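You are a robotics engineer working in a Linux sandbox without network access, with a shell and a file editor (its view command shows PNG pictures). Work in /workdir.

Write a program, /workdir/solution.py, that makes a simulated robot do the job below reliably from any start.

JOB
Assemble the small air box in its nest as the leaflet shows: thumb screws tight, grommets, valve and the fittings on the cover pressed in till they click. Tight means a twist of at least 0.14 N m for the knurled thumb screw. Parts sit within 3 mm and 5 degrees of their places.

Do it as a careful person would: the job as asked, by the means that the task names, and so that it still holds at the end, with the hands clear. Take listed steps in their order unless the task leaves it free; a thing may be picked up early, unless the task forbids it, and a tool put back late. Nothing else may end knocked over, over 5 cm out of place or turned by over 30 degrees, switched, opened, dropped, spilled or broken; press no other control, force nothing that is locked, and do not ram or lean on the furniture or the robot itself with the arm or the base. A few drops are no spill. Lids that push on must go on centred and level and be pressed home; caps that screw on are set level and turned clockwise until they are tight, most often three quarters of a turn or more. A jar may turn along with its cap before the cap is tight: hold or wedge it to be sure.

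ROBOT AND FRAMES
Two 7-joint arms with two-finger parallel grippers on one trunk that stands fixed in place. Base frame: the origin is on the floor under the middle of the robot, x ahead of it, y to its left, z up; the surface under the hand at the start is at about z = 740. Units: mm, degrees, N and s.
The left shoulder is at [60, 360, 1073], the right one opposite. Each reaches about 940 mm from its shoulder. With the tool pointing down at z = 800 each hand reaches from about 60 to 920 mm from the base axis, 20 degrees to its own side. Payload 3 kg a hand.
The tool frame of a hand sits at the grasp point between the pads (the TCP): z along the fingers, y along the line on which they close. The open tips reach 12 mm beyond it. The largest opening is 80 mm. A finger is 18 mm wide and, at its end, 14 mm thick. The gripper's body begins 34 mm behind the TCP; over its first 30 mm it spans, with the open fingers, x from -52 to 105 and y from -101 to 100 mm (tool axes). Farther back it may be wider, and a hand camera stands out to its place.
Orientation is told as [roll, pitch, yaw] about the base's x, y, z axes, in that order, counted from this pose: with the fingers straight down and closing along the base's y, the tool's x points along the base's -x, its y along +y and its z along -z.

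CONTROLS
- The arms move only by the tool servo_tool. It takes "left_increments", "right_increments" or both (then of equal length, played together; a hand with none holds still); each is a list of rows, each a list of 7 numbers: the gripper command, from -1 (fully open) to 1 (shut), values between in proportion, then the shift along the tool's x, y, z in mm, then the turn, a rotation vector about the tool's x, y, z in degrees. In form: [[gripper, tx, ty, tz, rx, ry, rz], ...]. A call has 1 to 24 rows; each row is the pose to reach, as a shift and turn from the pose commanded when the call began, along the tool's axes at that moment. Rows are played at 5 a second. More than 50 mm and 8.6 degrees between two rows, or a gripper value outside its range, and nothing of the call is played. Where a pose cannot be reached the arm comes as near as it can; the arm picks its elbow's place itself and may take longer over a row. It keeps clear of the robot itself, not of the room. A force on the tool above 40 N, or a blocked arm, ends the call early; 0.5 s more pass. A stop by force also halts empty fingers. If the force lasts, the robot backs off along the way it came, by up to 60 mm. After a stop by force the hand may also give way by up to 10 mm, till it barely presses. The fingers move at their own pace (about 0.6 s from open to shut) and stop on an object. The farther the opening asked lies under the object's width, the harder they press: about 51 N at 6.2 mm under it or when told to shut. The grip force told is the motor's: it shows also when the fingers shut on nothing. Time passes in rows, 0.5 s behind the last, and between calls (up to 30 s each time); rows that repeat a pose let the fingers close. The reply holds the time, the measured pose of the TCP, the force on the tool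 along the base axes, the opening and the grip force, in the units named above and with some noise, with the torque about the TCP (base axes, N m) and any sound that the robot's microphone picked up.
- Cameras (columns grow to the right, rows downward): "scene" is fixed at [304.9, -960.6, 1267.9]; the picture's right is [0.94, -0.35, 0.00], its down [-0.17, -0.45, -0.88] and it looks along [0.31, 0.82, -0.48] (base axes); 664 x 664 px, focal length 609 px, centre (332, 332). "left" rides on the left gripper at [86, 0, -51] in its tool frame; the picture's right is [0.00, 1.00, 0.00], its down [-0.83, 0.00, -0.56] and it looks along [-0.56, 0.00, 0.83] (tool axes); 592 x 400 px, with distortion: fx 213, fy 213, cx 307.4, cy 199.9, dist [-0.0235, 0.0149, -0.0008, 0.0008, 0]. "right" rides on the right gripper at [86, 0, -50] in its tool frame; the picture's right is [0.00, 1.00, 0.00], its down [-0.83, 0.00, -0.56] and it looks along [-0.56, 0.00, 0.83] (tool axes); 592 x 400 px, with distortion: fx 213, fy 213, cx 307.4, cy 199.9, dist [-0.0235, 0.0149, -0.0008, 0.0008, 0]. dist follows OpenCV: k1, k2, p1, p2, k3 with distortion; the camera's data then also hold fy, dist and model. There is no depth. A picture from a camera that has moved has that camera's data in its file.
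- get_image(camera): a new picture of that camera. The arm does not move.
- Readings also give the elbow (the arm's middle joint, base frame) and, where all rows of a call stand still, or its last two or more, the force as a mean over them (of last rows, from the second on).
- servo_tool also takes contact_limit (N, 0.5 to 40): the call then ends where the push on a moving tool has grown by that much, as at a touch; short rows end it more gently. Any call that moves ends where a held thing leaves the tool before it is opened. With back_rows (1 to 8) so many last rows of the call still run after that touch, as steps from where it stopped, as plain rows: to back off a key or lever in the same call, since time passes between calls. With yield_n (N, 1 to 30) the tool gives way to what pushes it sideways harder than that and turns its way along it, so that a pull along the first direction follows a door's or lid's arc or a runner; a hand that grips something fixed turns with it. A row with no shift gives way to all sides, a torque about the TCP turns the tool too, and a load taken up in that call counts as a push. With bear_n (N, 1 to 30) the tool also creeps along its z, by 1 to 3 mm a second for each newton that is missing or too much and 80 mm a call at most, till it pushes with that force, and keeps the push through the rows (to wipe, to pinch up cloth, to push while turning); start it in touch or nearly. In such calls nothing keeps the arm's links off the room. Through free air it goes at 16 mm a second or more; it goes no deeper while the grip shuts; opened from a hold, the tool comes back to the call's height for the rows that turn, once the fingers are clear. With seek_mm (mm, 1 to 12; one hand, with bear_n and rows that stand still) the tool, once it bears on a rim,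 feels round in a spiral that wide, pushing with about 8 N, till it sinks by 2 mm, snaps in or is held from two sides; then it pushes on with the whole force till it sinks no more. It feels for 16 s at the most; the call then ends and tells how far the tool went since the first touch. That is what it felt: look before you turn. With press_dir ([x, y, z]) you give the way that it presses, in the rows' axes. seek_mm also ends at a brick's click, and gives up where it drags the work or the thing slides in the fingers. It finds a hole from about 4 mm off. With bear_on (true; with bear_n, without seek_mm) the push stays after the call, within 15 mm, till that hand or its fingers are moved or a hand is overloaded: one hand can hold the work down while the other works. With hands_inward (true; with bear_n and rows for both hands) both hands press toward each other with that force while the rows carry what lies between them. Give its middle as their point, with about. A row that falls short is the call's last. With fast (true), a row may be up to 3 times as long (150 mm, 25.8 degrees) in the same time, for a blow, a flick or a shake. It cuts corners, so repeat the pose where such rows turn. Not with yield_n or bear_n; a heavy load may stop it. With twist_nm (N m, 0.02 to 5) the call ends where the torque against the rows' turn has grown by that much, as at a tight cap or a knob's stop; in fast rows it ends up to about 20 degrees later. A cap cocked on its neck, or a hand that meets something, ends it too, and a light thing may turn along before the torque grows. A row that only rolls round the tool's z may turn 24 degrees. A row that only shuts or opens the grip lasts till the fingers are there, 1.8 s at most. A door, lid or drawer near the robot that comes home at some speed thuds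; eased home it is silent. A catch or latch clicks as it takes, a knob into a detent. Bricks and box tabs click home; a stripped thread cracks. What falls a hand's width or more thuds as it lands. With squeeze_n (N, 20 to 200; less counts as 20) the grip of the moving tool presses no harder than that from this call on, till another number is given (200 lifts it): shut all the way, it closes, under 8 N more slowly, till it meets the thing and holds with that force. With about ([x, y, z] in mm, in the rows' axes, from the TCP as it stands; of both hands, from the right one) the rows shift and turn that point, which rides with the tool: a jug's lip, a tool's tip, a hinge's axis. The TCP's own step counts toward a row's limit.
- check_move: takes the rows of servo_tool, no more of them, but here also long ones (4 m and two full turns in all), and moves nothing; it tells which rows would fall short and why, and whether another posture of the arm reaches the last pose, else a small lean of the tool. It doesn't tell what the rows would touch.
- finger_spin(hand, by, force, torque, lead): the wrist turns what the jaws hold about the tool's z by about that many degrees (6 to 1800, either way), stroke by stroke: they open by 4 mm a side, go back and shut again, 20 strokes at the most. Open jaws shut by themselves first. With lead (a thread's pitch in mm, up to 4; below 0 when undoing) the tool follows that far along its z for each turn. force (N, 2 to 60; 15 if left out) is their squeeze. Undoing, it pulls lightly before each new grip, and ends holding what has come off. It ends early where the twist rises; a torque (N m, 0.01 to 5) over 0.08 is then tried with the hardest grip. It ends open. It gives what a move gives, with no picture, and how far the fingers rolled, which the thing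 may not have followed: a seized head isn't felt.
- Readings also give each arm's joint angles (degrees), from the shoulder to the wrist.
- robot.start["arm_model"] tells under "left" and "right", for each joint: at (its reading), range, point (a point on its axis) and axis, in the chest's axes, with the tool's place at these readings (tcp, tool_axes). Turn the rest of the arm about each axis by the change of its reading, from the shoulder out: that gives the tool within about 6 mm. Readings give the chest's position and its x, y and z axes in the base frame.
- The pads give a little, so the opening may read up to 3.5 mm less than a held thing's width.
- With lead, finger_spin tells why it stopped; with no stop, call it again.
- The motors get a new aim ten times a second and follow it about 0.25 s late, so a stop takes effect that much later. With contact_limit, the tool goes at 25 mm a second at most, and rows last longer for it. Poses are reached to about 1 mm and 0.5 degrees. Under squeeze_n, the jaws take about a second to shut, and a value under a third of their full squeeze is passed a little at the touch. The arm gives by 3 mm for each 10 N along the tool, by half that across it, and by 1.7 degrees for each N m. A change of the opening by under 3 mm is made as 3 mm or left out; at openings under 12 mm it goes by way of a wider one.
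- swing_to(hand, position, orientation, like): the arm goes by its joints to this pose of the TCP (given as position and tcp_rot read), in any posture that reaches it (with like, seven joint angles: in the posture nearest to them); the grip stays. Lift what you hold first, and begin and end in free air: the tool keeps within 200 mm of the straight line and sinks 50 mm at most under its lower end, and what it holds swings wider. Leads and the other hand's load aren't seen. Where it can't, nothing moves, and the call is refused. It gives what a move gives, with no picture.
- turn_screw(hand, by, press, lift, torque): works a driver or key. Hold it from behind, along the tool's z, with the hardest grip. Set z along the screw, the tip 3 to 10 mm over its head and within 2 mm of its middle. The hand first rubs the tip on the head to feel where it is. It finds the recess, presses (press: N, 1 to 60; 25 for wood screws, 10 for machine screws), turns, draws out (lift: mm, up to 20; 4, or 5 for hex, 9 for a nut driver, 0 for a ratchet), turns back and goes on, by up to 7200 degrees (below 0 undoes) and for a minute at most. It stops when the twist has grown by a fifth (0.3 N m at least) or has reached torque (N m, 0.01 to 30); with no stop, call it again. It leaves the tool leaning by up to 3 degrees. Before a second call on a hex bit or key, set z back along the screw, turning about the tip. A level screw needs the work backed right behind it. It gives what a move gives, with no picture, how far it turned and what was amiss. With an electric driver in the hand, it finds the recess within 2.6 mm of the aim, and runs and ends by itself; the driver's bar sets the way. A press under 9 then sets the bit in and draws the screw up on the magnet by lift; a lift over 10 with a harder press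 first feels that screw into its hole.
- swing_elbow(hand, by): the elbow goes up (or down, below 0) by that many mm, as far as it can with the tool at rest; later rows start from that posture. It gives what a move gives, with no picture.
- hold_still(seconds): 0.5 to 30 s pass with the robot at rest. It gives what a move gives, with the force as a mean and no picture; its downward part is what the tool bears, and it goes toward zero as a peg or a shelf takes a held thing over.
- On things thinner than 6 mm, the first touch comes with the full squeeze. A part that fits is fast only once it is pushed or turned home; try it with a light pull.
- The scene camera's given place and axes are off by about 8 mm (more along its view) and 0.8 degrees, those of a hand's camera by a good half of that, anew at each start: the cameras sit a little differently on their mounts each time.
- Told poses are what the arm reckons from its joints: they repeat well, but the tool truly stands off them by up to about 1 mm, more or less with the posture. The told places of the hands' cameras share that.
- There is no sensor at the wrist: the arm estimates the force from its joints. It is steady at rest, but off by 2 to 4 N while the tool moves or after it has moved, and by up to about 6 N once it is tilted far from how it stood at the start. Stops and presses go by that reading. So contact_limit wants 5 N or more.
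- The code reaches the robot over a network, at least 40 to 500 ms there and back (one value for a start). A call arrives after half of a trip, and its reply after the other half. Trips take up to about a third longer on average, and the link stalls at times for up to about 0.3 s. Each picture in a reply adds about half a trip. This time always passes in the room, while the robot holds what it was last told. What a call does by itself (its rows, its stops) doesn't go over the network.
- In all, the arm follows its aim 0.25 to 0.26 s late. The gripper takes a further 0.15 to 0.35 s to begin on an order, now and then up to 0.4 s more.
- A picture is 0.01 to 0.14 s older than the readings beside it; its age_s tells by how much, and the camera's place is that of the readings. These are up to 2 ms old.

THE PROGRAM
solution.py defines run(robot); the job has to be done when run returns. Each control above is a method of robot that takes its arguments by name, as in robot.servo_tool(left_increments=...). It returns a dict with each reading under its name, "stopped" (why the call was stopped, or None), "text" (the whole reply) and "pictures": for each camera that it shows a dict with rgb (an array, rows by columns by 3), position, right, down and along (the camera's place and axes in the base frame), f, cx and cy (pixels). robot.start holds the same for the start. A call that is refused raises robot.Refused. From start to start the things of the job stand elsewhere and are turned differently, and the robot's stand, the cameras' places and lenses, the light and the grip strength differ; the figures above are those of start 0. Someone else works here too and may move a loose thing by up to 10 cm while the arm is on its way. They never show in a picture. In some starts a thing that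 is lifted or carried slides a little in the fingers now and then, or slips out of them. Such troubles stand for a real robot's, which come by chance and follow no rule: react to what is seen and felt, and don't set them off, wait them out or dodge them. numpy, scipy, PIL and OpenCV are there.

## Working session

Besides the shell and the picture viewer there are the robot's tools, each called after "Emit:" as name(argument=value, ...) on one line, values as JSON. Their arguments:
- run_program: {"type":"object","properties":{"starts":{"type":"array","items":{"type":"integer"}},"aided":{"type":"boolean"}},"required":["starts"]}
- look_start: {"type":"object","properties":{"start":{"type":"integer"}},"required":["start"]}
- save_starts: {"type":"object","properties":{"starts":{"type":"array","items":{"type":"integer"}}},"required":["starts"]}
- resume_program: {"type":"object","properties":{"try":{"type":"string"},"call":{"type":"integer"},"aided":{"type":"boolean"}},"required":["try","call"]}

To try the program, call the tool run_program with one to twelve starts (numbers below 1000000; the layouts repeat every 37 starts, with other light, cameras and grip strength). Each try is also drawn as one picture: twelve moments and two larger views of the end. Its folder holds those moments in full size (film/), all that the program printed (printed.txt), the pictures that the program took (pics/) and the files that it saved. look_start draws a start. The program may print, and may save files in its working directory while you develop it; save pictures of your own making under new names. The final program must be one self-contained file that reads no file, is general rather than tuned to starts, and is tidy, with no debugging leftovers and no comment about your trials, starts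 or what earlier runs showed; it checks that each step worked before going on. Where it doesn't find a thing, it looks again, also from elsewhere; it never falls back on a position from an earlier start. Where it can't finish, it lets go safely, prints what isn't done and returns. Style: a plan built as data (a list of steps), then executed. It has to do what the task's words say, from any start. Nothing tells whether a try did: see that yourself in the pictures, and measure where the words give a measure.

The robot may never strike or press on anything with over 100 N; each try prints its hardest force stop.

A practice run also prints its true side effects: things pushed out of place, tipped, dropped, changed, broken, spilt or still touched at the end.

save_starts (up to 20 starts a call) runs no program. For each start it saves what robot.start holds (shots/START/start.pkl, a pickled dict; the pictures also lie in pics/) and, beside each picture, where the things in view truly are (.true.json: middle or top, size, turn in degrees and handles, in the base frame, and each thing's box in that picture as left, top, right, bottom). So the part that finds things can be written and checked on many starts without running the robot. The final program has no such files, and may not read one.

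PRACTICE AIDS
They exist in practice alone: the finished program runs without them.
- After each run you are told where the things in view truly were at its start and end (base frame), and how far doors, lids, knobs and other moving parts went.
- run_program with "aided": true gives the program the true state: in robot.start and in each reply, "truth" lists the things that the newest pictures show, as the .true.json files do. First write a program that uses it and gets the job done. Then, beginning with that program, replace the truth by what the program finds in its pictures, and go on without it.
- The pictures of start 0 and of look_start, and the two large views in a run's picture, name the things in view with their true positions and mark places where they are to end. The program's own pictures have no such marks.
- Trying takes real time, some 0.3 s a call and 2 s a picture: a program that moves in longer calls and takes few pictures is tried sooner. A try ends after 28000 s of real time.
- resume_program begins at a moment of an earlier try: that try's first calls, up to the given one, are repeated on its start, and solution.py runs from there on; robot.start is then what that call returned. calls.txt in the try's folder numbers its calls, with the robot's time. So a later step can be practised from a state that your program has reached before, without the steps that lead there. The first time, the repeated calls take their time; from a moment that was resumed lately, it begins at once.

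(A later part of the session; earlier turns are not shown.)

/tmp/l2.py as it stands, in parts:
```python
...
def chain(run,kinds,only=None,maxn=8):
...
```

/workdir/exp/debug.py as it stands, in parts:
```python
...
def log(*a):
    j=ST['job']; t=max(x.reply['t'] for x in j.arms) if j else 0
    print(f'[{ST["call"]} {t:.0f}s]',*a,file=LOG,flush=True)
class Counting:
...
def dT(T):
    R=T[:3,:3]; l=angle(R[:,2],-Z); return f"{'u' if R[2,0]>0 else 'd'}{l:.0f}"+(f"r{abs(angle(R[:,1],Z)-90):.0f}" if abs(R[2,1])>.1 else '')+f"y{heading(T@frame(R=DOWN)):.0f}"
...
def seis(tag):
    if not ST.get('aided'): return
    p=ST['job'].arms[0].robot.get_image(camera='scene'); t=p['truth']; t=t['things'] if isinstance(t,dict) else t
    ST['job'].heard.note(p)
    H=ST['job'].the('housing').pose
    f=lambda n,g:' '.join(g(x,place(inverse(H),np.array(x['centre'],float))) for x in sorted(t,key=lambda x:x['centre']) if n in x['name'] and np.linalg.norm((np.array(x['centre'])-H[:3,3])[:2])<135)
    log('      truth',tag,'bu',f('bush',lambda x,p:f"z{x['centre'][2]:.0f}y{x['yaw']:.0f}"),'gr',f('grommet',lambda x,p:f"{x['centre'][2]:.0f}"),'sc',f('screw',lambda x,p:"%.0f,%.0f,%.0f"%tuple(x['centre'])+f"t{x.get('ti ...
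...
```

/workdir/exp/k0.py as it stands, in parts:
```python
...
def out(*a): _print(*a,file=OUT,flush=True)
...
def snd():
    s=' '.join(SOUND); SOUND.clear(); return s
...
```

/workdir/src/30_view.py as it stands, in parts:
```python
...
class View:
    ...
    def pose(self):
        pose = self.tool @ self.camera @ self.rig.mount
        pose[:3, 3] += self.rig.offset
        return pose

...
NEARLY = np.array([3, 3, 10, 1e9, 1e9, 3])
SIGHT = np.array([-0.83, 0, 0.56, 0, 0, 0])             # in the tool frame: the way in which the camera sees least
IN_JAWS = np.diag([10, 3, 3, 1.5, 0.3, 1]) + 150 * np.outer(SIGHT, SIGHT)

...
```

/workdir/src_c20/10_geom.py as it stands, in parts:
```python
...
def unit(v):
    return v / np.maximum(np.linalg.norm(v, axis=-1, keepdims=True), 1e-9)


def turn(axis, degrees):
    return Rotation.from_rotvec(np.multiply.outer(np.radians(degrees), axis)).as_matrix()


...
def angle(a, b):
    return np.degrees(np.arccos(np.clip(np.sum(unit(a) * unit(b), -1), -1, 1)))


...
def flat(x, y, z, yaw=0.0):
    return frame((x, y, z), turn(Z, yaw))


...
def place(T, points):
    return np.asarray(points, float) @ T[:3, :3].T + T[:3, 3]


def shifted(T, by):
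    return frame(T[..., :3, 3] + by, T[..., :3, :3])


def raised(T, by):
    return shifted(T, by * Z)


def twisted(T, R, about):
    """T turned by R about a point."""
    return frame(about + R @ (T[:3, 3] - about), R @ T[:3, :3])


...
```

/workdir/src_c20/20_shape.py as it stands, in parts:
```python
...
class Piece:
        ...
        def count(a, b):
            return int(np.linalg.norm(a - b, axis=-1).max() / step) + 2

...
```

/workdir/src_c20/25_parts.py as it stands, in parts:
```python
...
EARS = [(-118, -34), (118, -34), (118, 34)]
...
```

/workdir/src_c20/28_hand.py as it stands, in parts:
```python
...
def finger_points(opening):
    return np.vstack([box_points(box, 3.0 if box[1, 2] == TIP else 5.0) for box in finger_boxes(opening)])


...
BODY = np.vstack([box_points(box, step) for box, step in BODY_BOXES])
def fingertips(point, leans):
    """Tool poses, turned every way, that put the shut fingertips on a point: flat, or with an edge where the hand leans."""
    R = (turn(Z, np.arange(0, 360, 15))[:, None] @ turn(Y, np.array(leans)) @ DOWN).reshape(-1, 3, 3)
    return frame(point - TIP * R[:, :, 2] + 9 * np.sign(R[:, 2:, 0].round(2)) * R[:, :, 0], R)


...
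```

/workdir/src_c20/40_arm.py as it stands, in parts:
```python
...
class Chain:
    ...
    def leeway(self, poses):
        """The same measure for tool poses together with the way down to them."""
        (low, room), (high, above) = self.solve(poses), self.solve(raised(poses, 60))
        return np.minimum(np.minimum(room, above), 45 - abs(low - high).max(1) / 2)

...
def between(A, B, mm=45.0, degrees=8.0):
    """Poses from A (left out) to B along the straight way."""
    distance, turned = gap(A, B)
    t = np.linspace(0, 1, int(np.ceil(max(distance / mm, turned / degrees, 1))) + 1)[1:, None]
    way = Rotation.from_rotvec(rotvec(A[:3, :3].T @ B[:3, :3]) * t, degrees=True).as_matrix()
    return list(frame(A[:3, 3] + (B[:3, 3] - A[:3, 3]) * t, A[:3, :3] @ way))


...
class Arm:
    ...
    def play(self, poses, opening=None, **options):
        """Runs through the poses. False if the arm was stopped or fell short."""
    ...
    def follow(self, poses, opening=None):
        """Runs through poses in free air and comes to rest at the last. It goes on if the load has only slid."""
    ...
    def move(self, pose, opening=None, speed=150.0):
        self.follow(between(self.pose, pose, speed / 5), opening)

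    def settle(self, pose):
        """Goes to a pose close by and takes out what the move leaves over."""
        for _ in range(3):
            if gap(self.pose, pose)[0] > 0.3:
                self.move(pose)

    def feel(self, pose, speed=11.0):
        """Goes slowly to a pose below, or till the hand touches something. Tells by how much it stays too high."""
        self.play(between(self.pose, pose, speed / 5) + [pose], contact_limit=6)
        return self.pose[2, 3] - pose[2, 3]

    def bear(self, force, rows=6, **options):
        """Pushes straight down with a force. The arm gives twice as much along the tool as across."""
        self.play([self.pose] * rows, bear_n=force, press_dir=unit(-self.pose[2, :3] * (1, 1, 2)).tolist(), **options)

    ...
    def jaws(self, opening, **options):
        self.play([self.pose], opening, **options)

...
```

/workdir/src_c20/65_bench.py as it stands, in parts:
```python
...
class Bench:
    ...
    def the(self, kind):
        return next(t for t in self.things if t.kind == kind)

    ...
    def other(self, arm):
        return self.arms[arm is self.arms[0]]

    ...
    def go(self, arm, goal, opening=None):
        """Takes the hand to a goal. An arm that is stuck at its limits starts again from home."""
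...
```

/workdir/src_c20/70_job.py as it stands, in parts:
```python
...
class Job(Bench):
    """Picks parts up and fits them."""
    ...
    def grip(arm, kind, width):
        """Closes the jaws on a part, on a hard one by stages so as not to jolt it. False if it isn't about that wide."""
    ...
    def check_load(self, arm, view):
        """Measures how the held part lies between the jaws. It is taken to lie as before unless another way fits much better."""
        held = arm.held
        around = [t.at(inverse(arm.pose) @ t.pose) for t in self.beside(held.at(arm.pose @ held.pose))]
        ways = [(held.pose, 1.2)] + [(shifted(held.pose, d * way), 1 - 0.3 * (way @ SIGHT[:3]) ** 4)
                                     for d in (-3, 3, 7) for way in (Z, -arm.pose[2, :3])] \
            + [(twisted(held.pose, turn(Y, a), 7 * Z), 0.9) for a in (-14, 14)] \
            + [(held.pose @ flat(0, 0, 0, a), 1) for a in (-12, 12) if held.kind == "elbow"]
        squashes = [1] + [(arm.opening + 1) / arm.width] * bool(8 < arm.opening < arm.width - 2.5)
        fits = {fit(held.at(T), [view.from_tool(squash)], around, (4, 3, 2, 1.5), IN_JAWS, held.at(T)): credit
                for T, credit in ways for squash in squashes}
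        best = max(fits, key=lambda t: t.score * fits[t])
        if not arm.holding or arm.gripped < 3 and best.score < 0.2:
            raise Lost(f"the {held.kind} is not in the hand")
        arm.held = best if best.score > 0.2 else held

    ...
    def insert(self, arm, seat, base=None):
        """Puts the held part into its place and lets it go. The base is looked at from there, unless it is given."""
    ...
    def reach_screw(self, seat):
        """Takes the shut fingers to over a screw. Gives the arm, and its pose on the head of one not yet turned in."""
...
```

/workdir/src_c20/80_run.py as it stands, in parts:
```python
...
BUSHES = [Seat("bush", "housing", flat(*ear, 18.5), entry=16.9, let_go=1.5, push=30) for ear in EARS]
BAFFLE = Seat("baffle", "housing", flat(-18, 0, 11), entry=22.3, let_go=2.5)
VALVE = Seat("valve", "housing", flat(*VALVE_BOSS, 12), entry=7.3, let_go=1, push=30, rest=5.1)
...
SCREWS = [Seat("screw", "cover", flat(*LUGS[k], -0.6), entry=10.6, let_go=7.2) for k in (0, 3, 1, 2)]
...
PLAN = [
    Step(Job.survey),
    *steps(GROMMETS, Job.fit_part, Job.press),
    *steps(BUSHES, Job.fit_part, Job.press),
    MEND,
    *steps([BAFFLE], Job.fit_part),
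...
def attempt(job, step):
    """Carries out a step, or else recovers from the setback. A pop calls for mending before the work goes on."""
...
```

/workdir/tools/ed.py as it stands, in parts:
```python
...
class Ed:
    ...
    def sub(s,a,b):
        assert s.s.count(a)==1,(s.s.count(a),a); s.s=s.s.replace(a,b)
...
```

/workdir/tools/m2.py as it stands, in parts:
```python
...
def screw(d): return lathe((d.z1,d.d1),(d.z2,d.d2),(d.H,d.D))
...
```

```bash
cd /workdir && for r in runs/05[5-9]* runs/06* ; do echo "== $r $(ls $r | tr '\n' ' ' | sed 's/calls.txt//;s/film.png//;s/film//;s/pics//;s/printed.txt//')"; for f in $r/*.txt; do case $f in *calls.txt|*printed.txt) ;; *) head -12 $f | cut -c1-200;; esac; done; done 2>/dev/null | head -150; cat exp/head2.py
```

```text
== runs/055_start165    out.txt   solution.py 
start [637.4  29.6 851.4] [-0.4 -2.  -1.1] sc 637,30,830t2y150 co 561,99,832t0y-90 ho 
0 rel [0.9 0.7 0. ] [59 ? 144] JOLT pop, pop sc 637,29,824t0y147 co 560,99,832t0y-90 ho  gr 526,218,767t0y-143 594,-19,766t0y100
   grip 20.9 [ 1.  -1.3  0.7] [0 ? 0] thud
   lift [ 0.4 -1.9  0.3] [0 ? 0] sc 637,30,832t1y147 co 560,99,832t0y-90 ho 
1 rel [ 0.5 -0.2 -1. ] [1 ? 0] sc 637,30,824t0y140 co 560,99,832t0y-90 ho  gr 526,218,767t0y-143 594,-18,766t0y100
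   grip 20.5 [ 0.3 -1.9  1. ] [0 ? 0]
   lift [-0.4 -1.3 -1.1] [1 ? 1] sc 637,29,832t1y139 co 560,99,832t0y-90 ho 
2 rel [ 0.4 -0.3 -0.7] [0 ? 0] sc 637,29,824t0y139 co 560,99,832t0y-90 ho  gr 526,218,767t0y-143 594,-19,766t0y100
   grip 20.5 [ 0.3 -0.9  0.6] [0 ? 0]
   lift [ 0.6 -0.9 -1.3] [0 ? 0] sc 637,29,833t1y139 co 560,99,832t0y-90 ho 
3 rel [-0.5 -0.2 -0.5] [0 ? 0] sc 637,29,824t0y139 co 560,99,832t0y-90 ho  gr 526,218,767t0y-143 594,-19,766t0y100
   grip 20.5 [ 1.2 -2.4  0.5] [0 ? 0]
== runs/056_start165    out.txt   solution.py 
VARIANT same 0 0
first [59 ? 144] JOLT pop, pop sc 637,29,824t0y147 co 560,99,832t0y-90 gr 526,218,767t0y-143 594,-19,766t0y100
== runs/057_start165    out.txt   solution.py 
VARIANT high 1 20
first [1 0 0] sc 637,29,824t0y148 co 561,99,832t0y-90 gr 527,218,766t0y-137 594,-19,766t0y100 526,-18,766t0y-31
0 h5.6 t2.9 d52 r36 [0.3 0.1] grip [0 0 0] lift [0 1 1] 1.5 move [0 0 0] [ 0.7 -0.4  1.3] sc 638,30,829t2y100 REL [99 169 21] JOLT sc 637,30,824t0y101 co 559,100,832t0y-90
1 h7.1 t1.2 d198 r-38 [0.  0.2] grip [? 111 91] JOLT lift [? 1 0] -0.8 move [? 0 0] [ 0.6 -2.3  0.3] sc 637,31,830t1y123 REL [? 0 0] sc 637,30,824t0y120 co 560,100,832t0y-90
2 h4.6 t2.4 d109 r-4 [ 0.  -0.1] grip [? 0 0] lift [? 13 2] JOLT -0.4 move [? 0 0] [-1.3 -1.9  0.4] sc 638,28,828t3y109 REL [? 0 0] sc 637,29,824t0y108 co 559,99,832t0y-90
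3 h4.0 t0.8 d270 r-18 [0.4 0.3] grip [? 0 0] lift [? 3 1] -0.4 move [? 0 0] [ 0.6 -2.3  0.2] sc 638,30,828t0y110 REL [? 0 0] sc 637,30,824t0y110 co 560,100,832t0y-90
4 h7.8 t2.2 d195 r-18 [0.1 0.1] grip [? 0 0] lift [? 0 1] 0.5 move [? 0 0] [ 0.7 -1.7 -0.7] sc 638,30,832t2y113 REL [? 0 0] sc 637,30,824t0y113 co 560,100,832t0y-90
5 h3.6 t1.9 d280 r9 [0.2 0.2] grip [? 0 0] lift [? 14 5] JOLT 0.3 move [? 0 0] [ 0.1 -2.9  0.8] sc 637,30,827t2y88 REL [? 0 0] sc 637,30,824t0y88 co 560,99,832t0y-90
6 h5.6 t1.4 d22 r11 [-0.4 -0.2] grip [? 0 0] lift [? 10 0] JOLT -0.7 move [? 0 0] [ 0.7 -1.2 -0.6] sc 637,29,829t1y61 REL [? 0 0] sc 637,30,824t0y61 co 560,99,832t0y-89
7 h4.3 t2.5 d183 r1 [ 0.  -0.2] grip [? 0 0] lift [? 2 3] 0.7 move [? 0 0] [-0.5 -2.3  0.6] sc 638,30,828t3y44 REL [? 0 0] sc 637,30,824t0y46 co 560,99,832t0y-90
8 h7.1 t2.0 d283 r-25 [ 0.2 -0.2] grip [? 0 0] lift [? 0 0] -0.4 move [? 0 0] [ 0.1 -3.1 -0.7] sc 637,31,830t2y54 REL [? 0 0] sc 637,30,824t0y55 co 560,100,832t0y-89
9 h3.4 t2.6 d310 r30 [-0.4 -0.1] grip [? 0 0] lift [? 2 0] -0.6 move [? 0 0] [ 0.1 -3.2  0. ] sc 637,29,826t3y9 REL [? 0 0] sc 637,30,824t0y19 co 560,99,832t0y-89
== runs/058_start165    out.txt   solution.py 
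VARIANT held 2 20
 moved 1 [-0.2 -2.2 -0.4] [0 0 0] sc 638,30,829t2y150 co 561,99,832t0y-90
 moved 2 [ 0.1 -1.7 -0.2] [0 0 0] sc 637,30,827t2y149 co 561,99,832t0y-90
 moved 3 [ 0.1 -1.9 -0.3] [0 0 0] sc 637,30,827t2y150 co 561,99,832t0y-90
 moved 4 [-0.3 -1.2 -0.7] [0 0 0] sc 637,30,825t1y150 co 560,100,832t0y-90
 moved 5 [-0.5 -1.8 -1.8] [1 0 0] sc 637,30,824t0y150 co 560,100,832t0y-90
 moved 6 [-0.7 -1.4 -2.1] [0 0 0] sc 637,30,824t0y150 co 560,100,832t0y-90
 moved 7 [-0.8 -1.4  0.3] [0 0 0] sc 637,30,824t0y150 co 560,100,832t0y-90
first [0 0 0] sc 637,30,824t0y150 co 560,100,832t0y-90 gr 526,218,766t0y-137 595,-18,766t0y100 527,-18,766t0y-30
0 h4.3 t0.9 d293 r-33 [0.5 0.3] grip [0 0 0] lift [0 0 8] JOLT 0.1 move [0 0 0] [ 0.4 -2.2  0.1] sc 639,32,828t2y170 REL [26 75 ?] JOLT pop sc 637,31,824t0y170 co 560,100,832t0y-89
1 h3.9 t0.2 d99 r13 [ 0.3 -0.1] grip [28 ? ?] JOLT snap pop, pop lift [0 84 ?] JOLT -1.1 move [7 0 ?] JOLT [-0.1 -1.   0.3] sc 638,30,827t1y142 REL [0 0 ?] sc 637,31,824t0y134 co 560,99,832t0y-90
2 h5.2 t2.0 d152 r11 [ 0.2 -0.2] grip [22 0 ?] JOLT lift [1 1 4] JOLT 0.2 move [1 0 ?] [-0.3 -1.9 -1. ] sc 637,29,829t3y107 REL [1 3 ?] sc 637,30,824t0y51 co 559,99,832t0y-90
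== runs/059_start165    out.txt   solution.py 
VARIANT held 1 30
first [19 55 ?] JOLT pop sc 637,30,824t0y147 co 560,100,832t0y-90
[0 0 ?]
0 v4 t1.0 d342 off2.7 e52 [0 0 ?] [-3.4 -2.4 -3.9] sc 637,31,826t1y147 co 560,101,833t1y-90 DOWN [0 0 ?] [-4.8 -2.1  0.8] sc 638,31,825t1y147 co 561,100,833t1y-90 
1 v12 t0.6 d152 off1.6 e298 [13 ? ?] JOLT pop [ 0.1 -1.7 -0.2] sc 639,29,828t2y152 co 562,100,832t0y-91 DOWN [10 ? ?] JOLT [-4.6  2.1  6.2] sc 637,29,824t3y155 co 560,101,832t0y-90 
2 v4 t1.1 d10 off1.9 e271 [0 ? ?] [-1.5  1.3 -0.4] sc 637,29,825t4y144 co 560,100,832t0y-90 DOWN [8 ? ?] JOLT [-4.   3.1  7.8] sc 637,29,824t5y143 co 560,102,832t0y-91 
3 v12 t0.7 d284 off1.7 e109 [0 ? ?] [ 0.6 -3.2 -0.3] sc 636,30,825t3y152 co 560,102,832t0y-90 DOWN [0 ? ?] [ 1.6 -4.9  3.1] sc 637,31,824t1y151 co 560,102,832t0y-90 
4 v4 t0.3 d145 off1.3 e73 [0 ? ?] [ 2.8 -5.  -2. ] sc 637,30,824t0y141 co 560,102,832t0y-90 DOWN [0 ? ?] [ 0.9 -5.2  2.1] sc 637,31,824t0y140 co 560,102,832t0y-90 
== runs/060_start165    out.txt   solution.py 
start 4.13 4.07 3.91 3.96 3.86
released 0.72 0.72 0.72 0.76 0.75 0.98 0.76 0.73 0.74 0.74 0.71 0.69 [1 0 0] sc 637,29,824t0y148 co 561,99,832t0y-90 gr 527,218,766t0y-137 594,-19,766t0y100 526,-18,766t0y-31
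0 grip [0 0 0] 3.44 3.32 lift [78 133 92] JOLT rest 1.06 1.12 1.08 | 0.71 [1 3 88] JOLT sc 637,29,829t1y136 co 561,100,832t0y-91 REL [0 0 0] 0.74 0.71 [0 0 0] sc 637,29,824t0y135 co 560,100,832t0y-91 
1 grip [0 0 0] 3.76 3.62 lift [14 3 15] JOLT rest 3.99 3.76 3.64 | 2.38 [0 0 0] sc 638,30,830t1y119 co 560,100,832t0y-90 REL [0 0 0] 0.76 0.75 [0 0 0] sc 637,30,824t0y119 co 560,100,832t0y-90 gr 526,2
2 grip [0 0 0] 4.04 3.90 lift [159 19 90] JOLT rest 1.32 1.37 1.45 | 0.84 [1 0 36] JOLT sc 638,30,829t1y104 co 560,100,832t0y-90 REL [0 0 0] 0.90 0.87 [0 0 0] sc 637,30,824t0y104 co 560,100,832t0y-90 
3 grip [0 0 0] 4.03 3.79 lift [0 5 0] JOLT rest 1.23 1.23 1.22 | 0.79 [0 0 0] sc 638,30,829t0y88 co 560,100,832t0y-89 REL [0 0 0] 0.78 0.75 [0 0 0] sc 637,30,824t0y89 co 560,100,832t0y-89 gr 525,218,7
4 grip [0 0 0] 3.98 3.87 lift [0 0 0] rest 1.29 1.29 1.33 | 0.84 [0 0 0] sc 637,30,829t1y74 co 560,100,832t0y-90 REL [0 0 0] 0.75 0.71 [0 0 0] sc 637,30,824t0y74 co 560,100,832t0y-90 gr 526,218,766t0y
5 grip [0 0 0] 3.83 3.61 lift [0 0 1] rest 1.17 1.15 1.18 | 0.74 [0 0 0] sc 638,30,829t1y58 co 560,99,832t0y-89 REL [0 1 0] 0.78 0.73 [0 0 0] sc 637,30,824t0y61 co 560,99,832t0y-89 gr 525,217,766t0y-1
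6 grip [0 0 0] 3.74 3.61 lift [15 9 4] JOLT rest 1.17 1.18 1.14 | 0.71 [0 0 0] sc 637,30,829t1y45 co 560,100,832t0y-90 REL [0 0 0] 0.84 0.71 [0 0 0] sc 637,30,824t0y45 co 560,100,832t0y-90 gr 527,218,
7 grip [0 0 0] 3.72 3.94 lift [98 8 4] JOLT rest 1.15 1.10 1.17 | 0.67 [0 0 0] sc 638,29,829t1y29 co 560,99,832t0y-90 REL [19 4 1] JOLT 2.74 0.74 [5 0 0] JOLT sc 637,30,824t0y-22 co 559,100,832t0y-90 
== runs/061_start165    out.txt   solution.py 
VARIANT drop 1 14 1.5 2.6
first [1 0 0] sc 637,29,824t0y148 co 561,99,832t0y-90 gr 527,218,766t0y-137 594,-19,766t0y100 526,-18,766t0y-31
0 off2.5 e184 grip [0 0 0] lift [30 79 ?] JOLT pop [-1.1 -1.4 -0.6] sc 634,30,829t0y136 co 559,100,832t0y-91 gr 526,218,766t0y-137 579,-18,780t124y63 526,-18,766t0y-31 
      REL [0 0 ?] sc 637,29,824t0y136 co 560,100,832t0y-90 gr 526,218,766t0y-137 579,-18,780t124y63 526,-18,766t0y-31
1 off2.5 e52 grip [0 0 ?] lift [1 51 ?] JOLT [-0.6 -2.3  0.1] sc 639,32,830t1y121 co 561,100,832t0y-89 gr 525,217,766t0y-136 580,-18,780t125y64 527,-19,766t0y-30 
      REL [0 0 ?] sc 637,30,824t0y120 co 560,100,832t0y-90 gr 525,217,766t0y-136 580,-18,780t125y64 527,-19,766t0y-30
2 off2.0 e112 grip [0 0 ?] lift [87 68 ?] JOLT [-1.  -1.7 -0.2] sc 637,32,830t1y105 co 560,101,832t0y-90 gr 526,218,766t0y-137 578,-13,778t126y62 526,-18,766t0y-31 
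      REL [119 70 ?] JOLT sc 637,30,824t0y104 co 559,101,832t0y-90 gr 526,218,766t0y-137 560,-13,761t98y35 526,-18,766t0y-31
3 off2.0 e298 grip [12 6 ?] JOLT lift [1 14 ?] JOLT [-0.7 -0.6  0.3] sc 639,28,830t1y89 co 561,98,832t0y-90 gr 525,217,766t0y-136 526,-19,766t0y-30 
      REL [0 0 ?] sc 637,30,824t0y89 co 560,100,832t0y-90 gr 526,217,766t0y-136 527,-19,766t0y-30
4 off1.5 e198 grip [0 0 ?] lift [111 36 ?] JOLT pop [ 0.4 -1.7  0.5] sc 636,29,830t1y74 co 560,99,832t0y-90 gr 527,218,767t0y-135 526,-19,766t0y-31 
      REL [0 1 ?] sc 637,29,824t0y74 co 560,99,832t0y-90 gr 527,218,767t0y-135 526,-19,766t0y-31
== runs/062_start165    out.txt   shots.pkl solution.py 
first [1 0 0] sc 637,29,824t0y148 co 561,99,832t0y-90 gr 527,218,766t0y-137 594,-19,766t0y100 526,-18,766t0y-31
     1 [ 0.5 -1.2 -2.9] [0 1 0] sc 637,30,824t0y151 co 560,99,832t0y-90 gr 526,217,766t0y-137 595,-18,766t0y100 527,-19,766t0y-30
     2 [ 1.7 -1.6  0.9] [62 70 24] JOLT sc 637,29,827t2y151 co 561,100,832t0y-90 gr 526,218,766t0y-137 593,-18,766t0y100 525,-18,766t0y-31
     3 [ 1.6 -1.8  0.3] [22 65 26] JOLT sc 638,31,827t2y151 co 561,100,832t0y-90 gr 526,218,766t0y-137 594,-18,766t0y101 526,-18,766t0y-31
     4 [ 1.2 -2.2 -0.3] [0 37 7] JOLT sc 638,30,828t2y151 co 561,100,832t0y-90 gr 526,218,766t0y-137 593,-19,766t0y101 525,-18,766t0y-31
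     5 [ 1.3 -2.5  0.3] [0 0 0] sc 637,30,828t2y151 co 561,100,832t0y-90 gr 526,218,766t0y-137 593,-19,766t0y101 525,-18,766t0y-31
     6 [ 1.4 -2.5  0.7] [0 0 0] sc 638,30,830t2y151 co 561,100,832t0y-90 gr 526,218,766t0y-137 593,-19,766t0y101 525,-18,766t0y-31
     7 [ 0.1 -2.9  0.9] [0 0 0] sc 637,30,830t2y151 co 561,100,832t0y-90 gr 526,218,766t0y-137 593,-19,766t0y101 525,-18,766t0y-31
     8 [-1.5 -3.4  0.2] [0 0 0] sc 637,30,832t2y151 co 561,100,832t0y-90 gr 526,218,766t0y-137 593,-19,766t0y101 525,-18,766t0y-31
0 grip [0 0 0] turn [0 0 1] REL [4 17 17] JOLT sc 637,29,824t0y147 co 560,101,832t0y-91 gr 527,218,766t0y-137 593,-18,766t0y101 525,-18,766t0y-31
     1 [ 0.9 -1.8  0.7] [0 0 1] sc 637,30,824t0y148 co 560,100,832t0y-90 gr 525,217,766t0y-137 594,-18,766t0y101 526,-19,766t0y-30
     2 [ 0.5 -2.  -0.1] [19 1 1] JOLT sc 637,30,827t0y148 co 560,100,832t0y-90 gr 525,217,766t0y-136 594,-18,766t0y101 526,-19,766t0y-30
== runs/063_start165    out.txt   solution.py 
VARIANT -2 1
[ 0.  -0.5 -2.1] sc 637,30,828t2y149 REL [0 0 0] sc 637,29,824t0y150 co 560,99,832t0y-90
   grip [ 0.4  1.2 -5.3] [-1.3 -2.7  1.3] [1 0 0] sc 637,30,824t0y150 co 560,100,832t0y-90
   spin [0 0 0] sc 637,30,824t0y40 co 560,100,832t0y-90
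== runs/064_start165    out.txt   solution.py 
VARIANT -1.2 2
[-0.4 -0.5 -1.8] sc 637,29,828t2y150 REL [0 0 0] sc 637,29,824t0y149 co 560,99,832t0y-90
   grip [ 0.6 -0.3 -5.7] [-0.8 -1.7  0.2] [0 0 0] sc 637,29,824t0y149 co 560,99,832t0y-90
   spin [0 0 0] sc 637,29,824t0y39 co 560,100,832t0y-90
== runs/065_start165    out.txt   solution.py 
VARIANT -0.5 3
[ 0.  -0.3 -0.5] sc 637,29,829t2y149 REL [0 0 0] sc 637,29,824t0y149 co 560,99,832t0y-90
   grip [ 1.1 -0.1 -5.6] [-1.7 -1.1  0.1] [1 0 0] sc 637,29,824t0y149 co 560,99,832t0y-90
   spin [0 0 0] sc 637,30,824t0y39 co 560,100,832t0y-90
== runs/066_start165    out.txt   solution.py 
VARIANT 0.5 4
[ 0.2 -0.2  0.5] sc 637,30,830t2y149 REL [0 0 0] sc 637,29,824t0y150 co 561,99,832t0y-90
   grip [-0.4  0.7 -5.9] [-0.9 -1.2 -0.5] [1 0 0] sc 637,30,824t0y150 co 560,101,832t0y-90
   spin [0 0 0] sc 637,30,824t0y40 co 560,100,832t0y-90
== runs/067_start165    out.txt   solution.py 
VARIANT 1.5 5
[-0.3 -0.3  1.2] sc 637,29,831t2y149 REL [0 0 0] sc 637,29,824t0y151 co 560,99,832t0y-90
   grip [-1.  -1.1 -5.3] [-1.1 -1.5  0.4] [0 0 0] sc 637,29,824t0y151 co 560,99,832t0y-90
   spin [1 0 0] sc 637,30,824t0y41 co 560,100,832t0y-90
== runs/068_start165    out.txt   solution.py 
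VARIANT 2.2 6
[-0.4 -0.4  1.6] sc 637,29,831t2y149 REL [0 0 0] sc 637,29,824t0y150 co 560,99,832t0y-90
   grip [ 1.3  1.1 -5.5] [ 3.4 -1.9  1.6] [4 82 ?] JOLT pop, pop pop, thud sc 637,30,824t0y152 co 560,102,832t0y-91
   spin [? ? ?] snap, thud, thud sc 637,30,824t0y151 co 560,101,832t0y-91
== runs/069_start165    out.txt   solution.py 
VARIANT fast
REL [0 0 0] sc 637,29,824t0y149 co 561,99,832t0y-90
y axis [ 0.5 -0.9  0. ]
grip [ 0.9 -2.3  0.8] [1 0 0] sc 637,30,824t0y149 co 560,100,832t0y-90
spun [ 0.4 -2.5 -0.4] [1 0 0] sc 637,30,823t0y109 co 560,101,832t0y-90
push 1.2 45 [ 0.4  1.  -0.1] [-0.4 -3.3 -0.7] [1 0 1] sc 637,31,824t0y109 co 560,101,832t0y-90 
push 1.2 225 [-0.2 -0.6  0. ] [ 0.7 -2.3  0.6] [1 0 1] sc 636,29,824t0y108 co 560,100,832t0y-90 
push 1.2 135 [-0.7 -0.1  0.5] [ 2.2 -3.7  0.7] [0 0 0] sc 636,30,824t0y109 co 559,101,832t0y-90 
push 1.2 315 [ 0.  -0.4 -0.3] [ 0.2 -2.3  1. ] [0 0 0] sc 637,29,823t0y108 co 560,100,832t0y-90 
push 2 45 [ 0.9  0.3 -0.3] [-3.2 -4.1 -0.2] [1 0 1] sc 637,30,823t0y108 co 560,101,832t0y-90 
push 2 225 [-0.8 -0.3  0.6] [-0.5 -3.3  0.7] [1 0 1] sc 636,29,824t0y108 co 559,100,832t0y-90 
push 2 135 [-0.6  0.7  0.5] [ 2.6 -3.9 -0.2] [1 0 0] sc 636,30,824t0y108 co 559,101,832t0y-90 

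import pickle,sys,glob
np.set_printoptions(precision=1,suppress=True,linewidth=200)
OUT=open('out.txt','w')
def out(*a): print(*a,file=OUT,flush=True)
def begin(robot,run):
    d=pickle.load(open(sorted(glob.glob(f'/workdir/runs/{run}/state*.pkl'))[0],'rb')); robot.start={**d['start'],**robot.start}
    arms=[Arm(robot,s,set()) for s in ('left','right')]
    for a,m in zip(arms,d['mounts']): a.rig.mount,a.rig.offset=m
    return arms
SOUND=[]
_read=Arm.read
def read(arm,r):
    _read(arm,r); arm.force=np.array(r[arm.side+'_force'])
    if r.get('heard'): SOUND.append(str(r['heard']))
Arm.read=read
class Seis:
    """bush yaws keyed by ear"""
    def __init__(s,robot,H): s.r=robot; s.H=np.array(H); s.y={}; s.n=0; s()
    def __call__(s,cam='scene'):
        p=s.r.get_image(camera=cam); t=p['truth']; t=t['things'] if isinstance(t,dict) else t; s.t=t; d=['?']*3; s.jolt=0
        if p.get('heard'): SOUND.append(str(p['heard']))
        for x in t:
            if 'bush' in x['name']:
                for k,(a,b) in enumerate(EARS):
                    if np.linalg.norm(np.array(x['centre'])-(s.H[0]+b,s.H[1]-a,771))<5:
                        c=abs((x['yaw']-s.y.get(k,x['yaw'])+180)%360-180); d[k]='%.0f'%c; s.y[k]=x['yaw']; s.jolt=max(s.jolt,c)
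        h=' '.join(SOUND); SOUND.clear(); s.pop='pop' in h; s.n+=s.jolt>3 or s.pop
        return f"[{' '.join(d)}]"+(' JOLT' if s.jolt>3 else '')+(' '+h if h else '')
    def where(s,*names): return ' '.join(n[:2]+' '+' '.join("%.0f,%.0f,%.0ft%sy%.0f"%(*x['centre'],x.get('tilt'),x['yaw']) for x in s.t if n in x['name'] and x['centre'][2]>760 and np.linalg.norm(x['centre'][:2]-s.H)<135) for n in names)
def variant():
    L=open('/workdir/queue').read().split('\n'); open('/workdir/queue','w').write('\n'.join(L[1:])); out('VARIANT',L[0]); return L[0].split()
```

```bash
cd /workdir && grep -l "bear_on" src_c*/*.py; f=$(grep -l bear_on src_c*/70_job.py | tail -1); echo $f; grep -n -B32 -A12 "bear_on" $f | cut -c1-190 | head -90; cat exp/k0.py; grep -n -A22 "^HANDLING" src/60_plan.py
```

```text
src_c11/70_job.py
src_c12/70_job.py
src_c12/70_job.py
180-        self.travel(arm, raised(best.give, 14))
181-        arm.feel(raised(best.give, -2))
182-        self.sore.pop()
183-        return self.release(arm, best.opening)
184-
185-    def foothold(self, arm, base, poses):
186-        """A pose in which the other hand's fingertips bear on the box, clear of this hand in all of its poses."""
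187-        helper, relief = self.other(arm), self.relief()
188-        own = KDTree(np.vstack([place(pose, HULL) for pose in poses]))
189-        tools = fingertips(place(base.pose, FOOTHOLDS[base.kind]), (-28, -14, 14, 28))
190-        apart = (place(poses[0], -230 * Z) - tools[:, :3, 3] + 230 * tools[:, :3, 2])[:, 1] * arm.chain.side
191-        tools = tools[apart > 150]      # the wrists keep to their own sides
192-        prices = stance_prices(tools, helper.chain.solve(tools)[1] - 10, self.sore) + relief.crowding(tools, BODY, BODY_GRADES) \
193-            + relief.crowding(raised(tools, 4), finger_points(0), FINGER_GRADES) \
194-            + np.sum((place(inverse(base.pose), tools[:, :3, 3])[:, :2] / (70, 35)) ** 2, 1)
195-        for k in np.flatnonzero(prices < np.inf):
196-            points = place(tools[k], np.vstack([BODY, finger_points(0)[::20]]))
197-            room = own.query([points, points + 30 * Z, points + 60 * Z], distance_upper_bound=50)[0].min()
198-            prices[k] += (50 - min(room, 50)) / 10 if room > 16 else np.inf
199-        return tools[np.argmin(prices)] if prices.min(initial=np.inf) < np.inf else None
200-
201-    def steady(self, arm, base, poses):
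202-        """The other hand holds the box down in its nest, if there is room for it, till either hand travels on."""
203-        helper, tool = self.other(arm), self.foothold(arm, base, poses)
204-        if tool is not None:
205-            way_out = [raised(tool, 60), shifted(tool, (0, helper.chain.side * 120, 60))]
206-            self.sore.append(tool)
207-            self.go(helper, way_out[1], 0)
208-            self.helper = helper, way_out
209-            helper.follow(between(way_out[1], way_out[0], 30) + between(way_out[0], raised(tool, 8), 20))
210-            if abs(helper.feel(raised(tool, -5)) - 5) < 3.5:
211-                inward = (self.the("housing").pose[:3, 3] - tool[:3, 3]) * (0.002, 0.003, 0)     # so that the box can't tip
212:                helper.bear(25, 6, inward - Z, bear_on=True)
213-                self.sore.pop()
214-
215-    def insert(self, arm, seat, base=None):
216-        """Puts the held part into its place and lets it go. The base is looked at from there, unless it is given."""
217-        known, hover, hidden = self.the(seat.base), seat.entry + 14, bool(base)
218-        target = self.target(seat, [arm], self.grasp(arm))
219-        move = Move(target, target)
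220-        if move.price == np.inf:
221-            raise Setback(f"the {seat.kind} can't be fitted with this grasp")
222-        base, home = base or known, inverse(known.pose) @ raised(move.give, -seat.let_go) @ inverse(move.grasp)
223-        shallow = seat.rest > seat.entry - 4        # its height doesn't tell whether it is in: that has to be felt for
224-
OUT=open('out.txt','w')
def out(*a): _print(*a,file=OUT,flush=True)
SOUND=[]
def _snd(c,r,arm,rep):
    if rep.get('heard'): SOUND.append(str(rep['heard']))
    if rep.get('stopped') and 'touch' not in rep['stopped']: SOUND.append('<'+rep['stopped'][:60]+'>')
wrap(Arm,'read',after=_snd)
def snd():
    s=' '.join(SOUND); SOUND.clear(); return s
def variant():
    L=open('/workdir/queue').read().split('\n'); open('/workdir/queue','w').write('\n'.join(L[1:])); out('VARIANT',L[0]); return L[0].split()
def begin(robot,run,n):
    d=pickle.load(open(f'/workdir/runs/{run}/state{n}.pkl','rb')); robot.start={**d['start'],**robot.start}
    ST['start']={k:v for k,v in robot.start.items() if k not in('pictures','truth')}
    job=Job(Counting(robot),Counter(s.seat.kind for s in PLAN if s.action is Job.fit_part)); ST['job']=job
    global RESUME; RESUME=(run,n); restore(job,d); SOUND.clear(); return job
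def tr(job,*names):
    p=job.arms[0].robot.get_image(camera='scene'); t=p['truth']; t=t['things'] if isinstance(t,dict) else t; H=job.the('housing').pose
    if p.get('heard'): SOUND.append(str(p['heard']))
    return ' '.join(n[:2]+' '+' '.join("%.0f,%.0f,%.0ft%sy%.0f"%(*x['centre'],x.get('tilt'),x['yaw']) for x in t if n in x['name'] and x['centre'][2]>760 and np.linalg.norm(x['centre'][:2]-H[:2,3])<135) for n in names)
37:HANDLING = {
38-    "grommet": Handling((waist(10.1, 18, 21.6), waist(0, 10, 13, 0.8), ends(18, 6)), rests=(0, 90, 180), rights=16, soft=True),
39-    "bush": Handling((waist(17.1, 25, 13.4), waist(2, 14, 7.2, 0.8), ends(25, 3.5)), rests=(80,), rights=16),
40-    "valve": Handling((waist(8, 18, 15.5), waist(0, 8, 9.2, 0.8), ends(18, 4.5)), rests=(0, 90, 180), soft=True),
41-    "baffle": Handling((Grip((0, 0, 18), "x", 11.8, 4), *(Grip((0, s * 32, 16), "x", 2.5, 5, 1.5) for s in SIGNS),
42-                        *(Grip((s * 4.6, 0, 18), "y", 39.4, 4, 2) for s in SIGNS)),
43-                       2, (0, 72), 0, shaky=4, holes=((231.8, 137.1, 2),), rolls=(0, -9, 9, -18, 18, -27, 27)),
44-    "grid": Handling((waist(1, 9, 10.7), *(Grip((s * 42, 0, 5), "y", 10.7, 4, 1.5) for s in SIGNS),
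45-                      *(Grip((0, s * 53.8, 4.6), "y", 3.5, 4, 4) for s in SIGNS),
46-                      *(Grip((s * 27.9, t * 18, 4.5), "x", 2.5, 3.5, 4) for s in SIGNS for t in SIGNS)),
47-                     2, (0,), 0, 40, large=True),
48-    "filter": Handling((waist(23.5, 36, 10.5),), 2, (0,), 0, 40, large=True),
49-    "cover": Handling((Grip((*TUBE, 48), "x", 44, 9),), 1, (0,), 0, 50, large=True),
50-    "screw": Handling((waist(32.6, 43, 21.3), waist(16.5, 27, 11, 0.8), ends(43, 2.4)), rests=(75,), rights=16, squeeze=40),
51-    "bung": Handling((waist(11, 21, 15.7), waist(0, 7, 10.5, 0.8), ends(21, 5)), rests=(0, 98, 180)),
52-    "elbow": Handling((waist(13, 27, 15.7), Grip((9, 0, 21.9), "x", 33.7, 5), ends(30.5, 5), Grip((0, 0, 3.5), "x", 10.8, 3.5, 1)),
53-                      1, (90,), squeeze=40, holes=((254, 185, 4.3), (-24, 142.3, 11.3), (-120, 142.3, 11.3))),
54-    "sensor": Handling((waist(11.1, 24.1, 18.1), Grip((7, 0, 18.8), "x", 40, 4.3), ends(24.1, 4.3)), 1, (0, 90), squeeze=40),
55-    "straightener": Handling((waist(14, 26, 11.9), waist(0, 13.5, 39.2, 0.8))),
56-    "cap": Handling((waist(12.8, 26.2, 41.3), waist(2, 12, 55.1, 1.5)), rests=(0, 109)),
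57-}
58-OPENINGS = ((14, 0), (8, 0.4), (4.5, 1.5))      # how much wider than the part the jaws may open, and at what price
59-
```

```bash
cd /workdir && for s in 178 179 180 181 182 183 184 185 186 187; do echo -n "$s: "; grep -a -E "STEP (1|7|13|14|15|20|23|25|35|39|49) .* try 1" runs/083_start$s/log.txt | awk '{printf "%s@%s ",$4,$2}' | tr -d ']'; echo; done; head -3 runs/083_start183/calls.txt; ls -la --time-style=full-iso runs/083_start183/state{1,14,23,25,35,39,49}.pkl runs/083_start178/state{23,49}.pkl | awk '{print $7,$9}'
```

```text
178: 1@198s 7@484s 13@750s 14@752s 15@832s 20@1242s 23@1516s 25@1594s 35@2210s 39@2659s 49@3322s 
179: 1@149s 7@535s 13@756s 14@757s 15@828s 20@1254s 23@1599s 25@1670s 35@2955s 39@3410s 39@3507s 49@4122s 
180: 1@181s 7@479s 13@826s 14@828s 15@900s 20@1022s 23@1271s 25@1378s 35@2483s 39@2960s 13@3034s 
181: 1@164s 7@924s 13@1167s 14@1168s 13@1253s 7@1491s 15@2626s 20@2752s 23@2975s 25@3044s 35@3496s 39@3942s 
182: 1@206s 7@2776s 13@3053s 14@3055s 15@3151s 20@3300s 23@3587s 25@3692s 35@4398s 
183: 1@157s 7@373s 13@584s 14@585s 15@651s 20@769s 23@993s 13@1080s 25@1146s 35@2033s 39@2478s 49@3277s 
184: 1@160s 7@360s 13@567s 14@568s 15@728s 20@984s 23@1191s 25@1343s 35@1907s 39@2290s 49@3550s 
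185: 1@145s 7@484s 13@695s 14@696s 13@756s 1@1182s 7@1406s 15@2031s 20@2137s 23@2358s 
186: 1@181s 7@425s 13@687s 14@688s 15@771s 20@968s 23@1267s 25@1349s 13@1478s 13@1940s 
187: 1@178s 7@439s 13@681s 14@682s 15@1098s 20@1198s 23@1448s 25@1528s 35@2063s 39@2476s 49@3285s 
1 2.2 s servo_tool
2 4.2 s servo_tool
3 4.3 s get_image
16:11:57.670634888 runs/083_start178/state23.pkl
16:49:23.153092811 runs/083_start178/state49.pkl
15:56:43.378130656 runs/083_start183/state1.pkl
16:02:18.070971986 runs/083_start183/state14.pkl
16:07:35.384755058 runs/083_start183/state23.pkl
16:09:26.622086305 runs/083_start183/state25.pkl
16:28:40.030152930 runs/083_start183/state35.pkl
16:44:13.254478881 runs/083_start183/state39.pkl
16:59:25.846975587 runs/083_start183/state49.pkl
```

```bash
cd /workdir && export OMP_NUM_THREADS=1 OPENBLAS_NUM_THREADS=1 && cat > /tmp/e2.py <<'E'
import sys; sys.path.insert(0,'tools')
from ed import Ed
with Ed('src/30_view.py') as e:
    e.sub("SIGHT = np.array([-0.83, 0, 0.56, 0, 0, 0])             # in the tool frame: the way in which the camera sees least","DEPTH = np.array([-0.83, 0, 0.56, 0, 0, 0])             # in the tool frame: the camera's line of sight to the jaws")
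    e.sub("np.outer(SIGHT, SIGHT)","np.outer(DEPTH, DEPTH)")
with Ed('src/70_job.py') as e:
    e.sub("(way @ SIGHT[:3])","(way @ DEPTH[:3])")
with Ed('src/80_run.py') as e:
    e.sub("entry=22.3, let_go=2.5","entry=51, let_go=2.5")
E
python /tmp/e2.py; grep -n "DEPTH" src/*.py | cut -c1-100
cat > exp/m1.py <<'E'

T0=time.time(); LIMIT=29*60
def experiment(robot):
    ST['start']={k:v for k,v in robot.start.items() if k not in('pictures','truth')}
    job=Job(Counting(robot),Counter(s.seat.kind for s in PLAN if s.action is Job.fit_part)); ST['job']=job; ST['aided']=True
    job.done|={s for s in PLAN if s.seat is VALVE or s.action is Job.inspect}
    while (to_do:=[s for s in PLAN if s not in job.done]) and PLAN.index(to_do[0])<25:
        step=to_do[0]
        if time.time()-T0>LIMIT-240 or job.tries[step]>3: return out('no time',step)
        log(f'STEP {PLAN.index(step)} {step.action.__name__} {step.seat.kind if step.seat else ""} try {job.tries[step]+1}'); attempt(job,step)
        if PLAN.index(step)>1: seis('')
    seat=SCREWS[0]; H=job.the('housing').pose; A,top=job.reach_screw(seat); B=job.other(A); rng=np.random.default_rng(START)
    yaws={}
    def S(rep=None):
        rep=rep or A.reply
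        t=rep['truth']; t=t['things'] if isinstance(t,dict) else t; d=['?']*3
        for x in t:
            if 'bush' in x['name']:
                for k,e in enumerate(EARS):
                    if np.linalg.norm(np.array(x['centre'])-place(H,(*e,31)))<6:
                        d[k]='%.0f'%abs((x['yaw']-yaws.get(k,x['yaw'])+180)%360-180); yaws[k]=x['yaw']
        S.n=3-d.count('?'); S.screw=[x['centre'] for x in t if 'screw' in x['name'] and x['centre'][2]>800]; S.gr=[round(x['centre'][2]) for x in t if 'grommet' in x['name']]
        return '['+' '.join(d)+']'+snd().replace(' ','')
    # helper
    foot=place(job.the('cover').pose,(-16,17,22.7)); away=unit((top[:3,3]-foot)*(1,1,0)); hold=None
    tools=fingertips(foot,(-40,40)); tools=tools[(tools[:,:3,2]@away>0.55)&(tools[:,2,0]>0)]
    room=B.chain.leeway(tools); out('helper',B.side,room,dT(top))
    def own(T): return KDTree(place(T,np.vstack([BODY,finger_points(36)[::9]])))
    tops=np.array([top@flat(0,0,0,a) for a in range(0,360,15)]); ok=A.chain.leeway(tops)>22
    best=max(((own(T).query(place(h,np.vstack([BODY,finger_points(0)[::9]])))[0].min()-abs(angle(T[:3,0],top[:3,0]))/30,i,j) for i,T in enumerate(tops) if ok[i] for j,h in enumerate(tools) if room[j]>5),default=None)
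    out('best',best)
    if best and best[0]>10:
        try:
            A.jaws(32); job.go(A,raised(tops[best[1]],15),32); top=tops[best[1]]; hold=tools[best[2]]
            out0=shifted(hold,-130*away+70*Z); job.go(B,out0,0); B.follow(between(out0,raised(hold,40),25)+between(raised(hold,40),raised(hold,6),12))
        except Setback as e: out('helper failed',e); hold=None
    S(robot.get_image(camera='scene')); out('begin',S.n,S.screw,S.gr,f'{time.time()-T0:.0f}s')
    order=[]
    for n in range(200):
        if time.time()-T0>LIMIT or not S.n or not S.screw or os.path.exists('../stop'): break
        order=order or list(rng.permutation(['base','shallow','fast','low','held']+['hold']*(hold is not None)))
        v=order.pop(); depth=5 if v=='shallow' else 12; h={'shallow':8.2,'low':3,'held':6}.get(v,7.2)
        try:
            A.jaws(32); A.move(raised(top,-depth),speed=60); text=''
            if v=='hold':
                B.feel(raised(hold,-5)); B.bear(22,5,bear_on=True); text+=f' touch{S(B.reply)} F{B.force}'
            Job.grip(A,'screw',21.3); base=A.pose@flat(0,0,0,0); text+=f' grip{S()}'
            turned=base@flat(0,0,0,-12)
            A.play([base@flat(0,0,0,-6),turned]+[raised(turned,z) for z in (2,4,6.5,8.5,8.5)]); text+=f' lift{S()}'
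            e=rng.uniform(0,1.2); ti=rng.uniform(0,2); d1,d2=rng.uniform(0,360,2)
            T=shifted(twisted(raised(base,h),turn(turn(Z,d1)@X,ti),base[:3,3]-(0,0,31+depth)),e*turn(Z,d2)@X)
            A.move(T); A.settle(T); text+=f' move{S()} z{S.screw and S.screw[0][2]}'
            if v=='held': A.play([raised(T,-z) for z in np.arange(0.8,h+0.7,0.8)]); text+=f' down{S()}'
            A.jaws(70,squeeze_n=200) if v=='fast' else A.jaws(35)
            A.play([A.pose]); r=S()
            if v=='hold': B.move(raised(hold,6),speed=30); text+=f' off{S(B.reply)}'
            out(n,v,f'e{e:.1f} t{ti:.1f} REL{r}',text,S.screw,S.gr)
        except (Setback,robot.Refused) as e: out(n,v,'!!',e)
    out('end',f'{time.time()-T0:.0f}s')
def run(robot): experiment(robot)
E
. tools/mkk.sh; head -30 src/10_geom.py | grep import; cat mk.sh
```

```text
src/30_view.py:188:DEPTH = np.array([-0.83, 0, 0.56, 0, 0, 0])             # in the tool frame: the 
src/30_view.py:189:IN_JAWS = np.diag([10, 3, 3, 1.5, 0.3, 1]) + 150 * np.outer(DEPTH, DEPTH)
src/70_job.py:151:        ways = [(held.pose, 1.2)] + [(shifted(held.pose, d * way), 1 - 0.3 * (way 
import contextlib
import copy
import functools
import itertools
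import re
from collections import Counter
from dataclasses import dataclass
from types import SimpleNamespace
import cv2
import numpy as np
from scipy import ndimage, sparse
from scipy.spatial import KDTree
from scipy.spatial.transform import Rotation
#!/bin/bash
# mk.sh [STOP [RUN STEP]] builds a logging solution.py; mk.sh final builds the plain one
cd /workdir
if [ "$1" = final ]; then cat src/[1-8]*.py > solution.py; else
cat src/[1-8]*.py exp/debug.py > solution.py; echo "STOP=${1:-99}" >> solution.py
if [ -n "$2" ]; then r=$2; echo "RESUME=('$r',$3)" >> solution.py; python3 -c "import pickle;print('$r call',pickle.load(open('runs/$r/state$3.pkl','rb'))['call'])"; else echo "RESUME=None" >> solution.py; fi; fi
python3 -c "import solution" && python3 -m pyflakes solution.py 2>/dev/null | head
```

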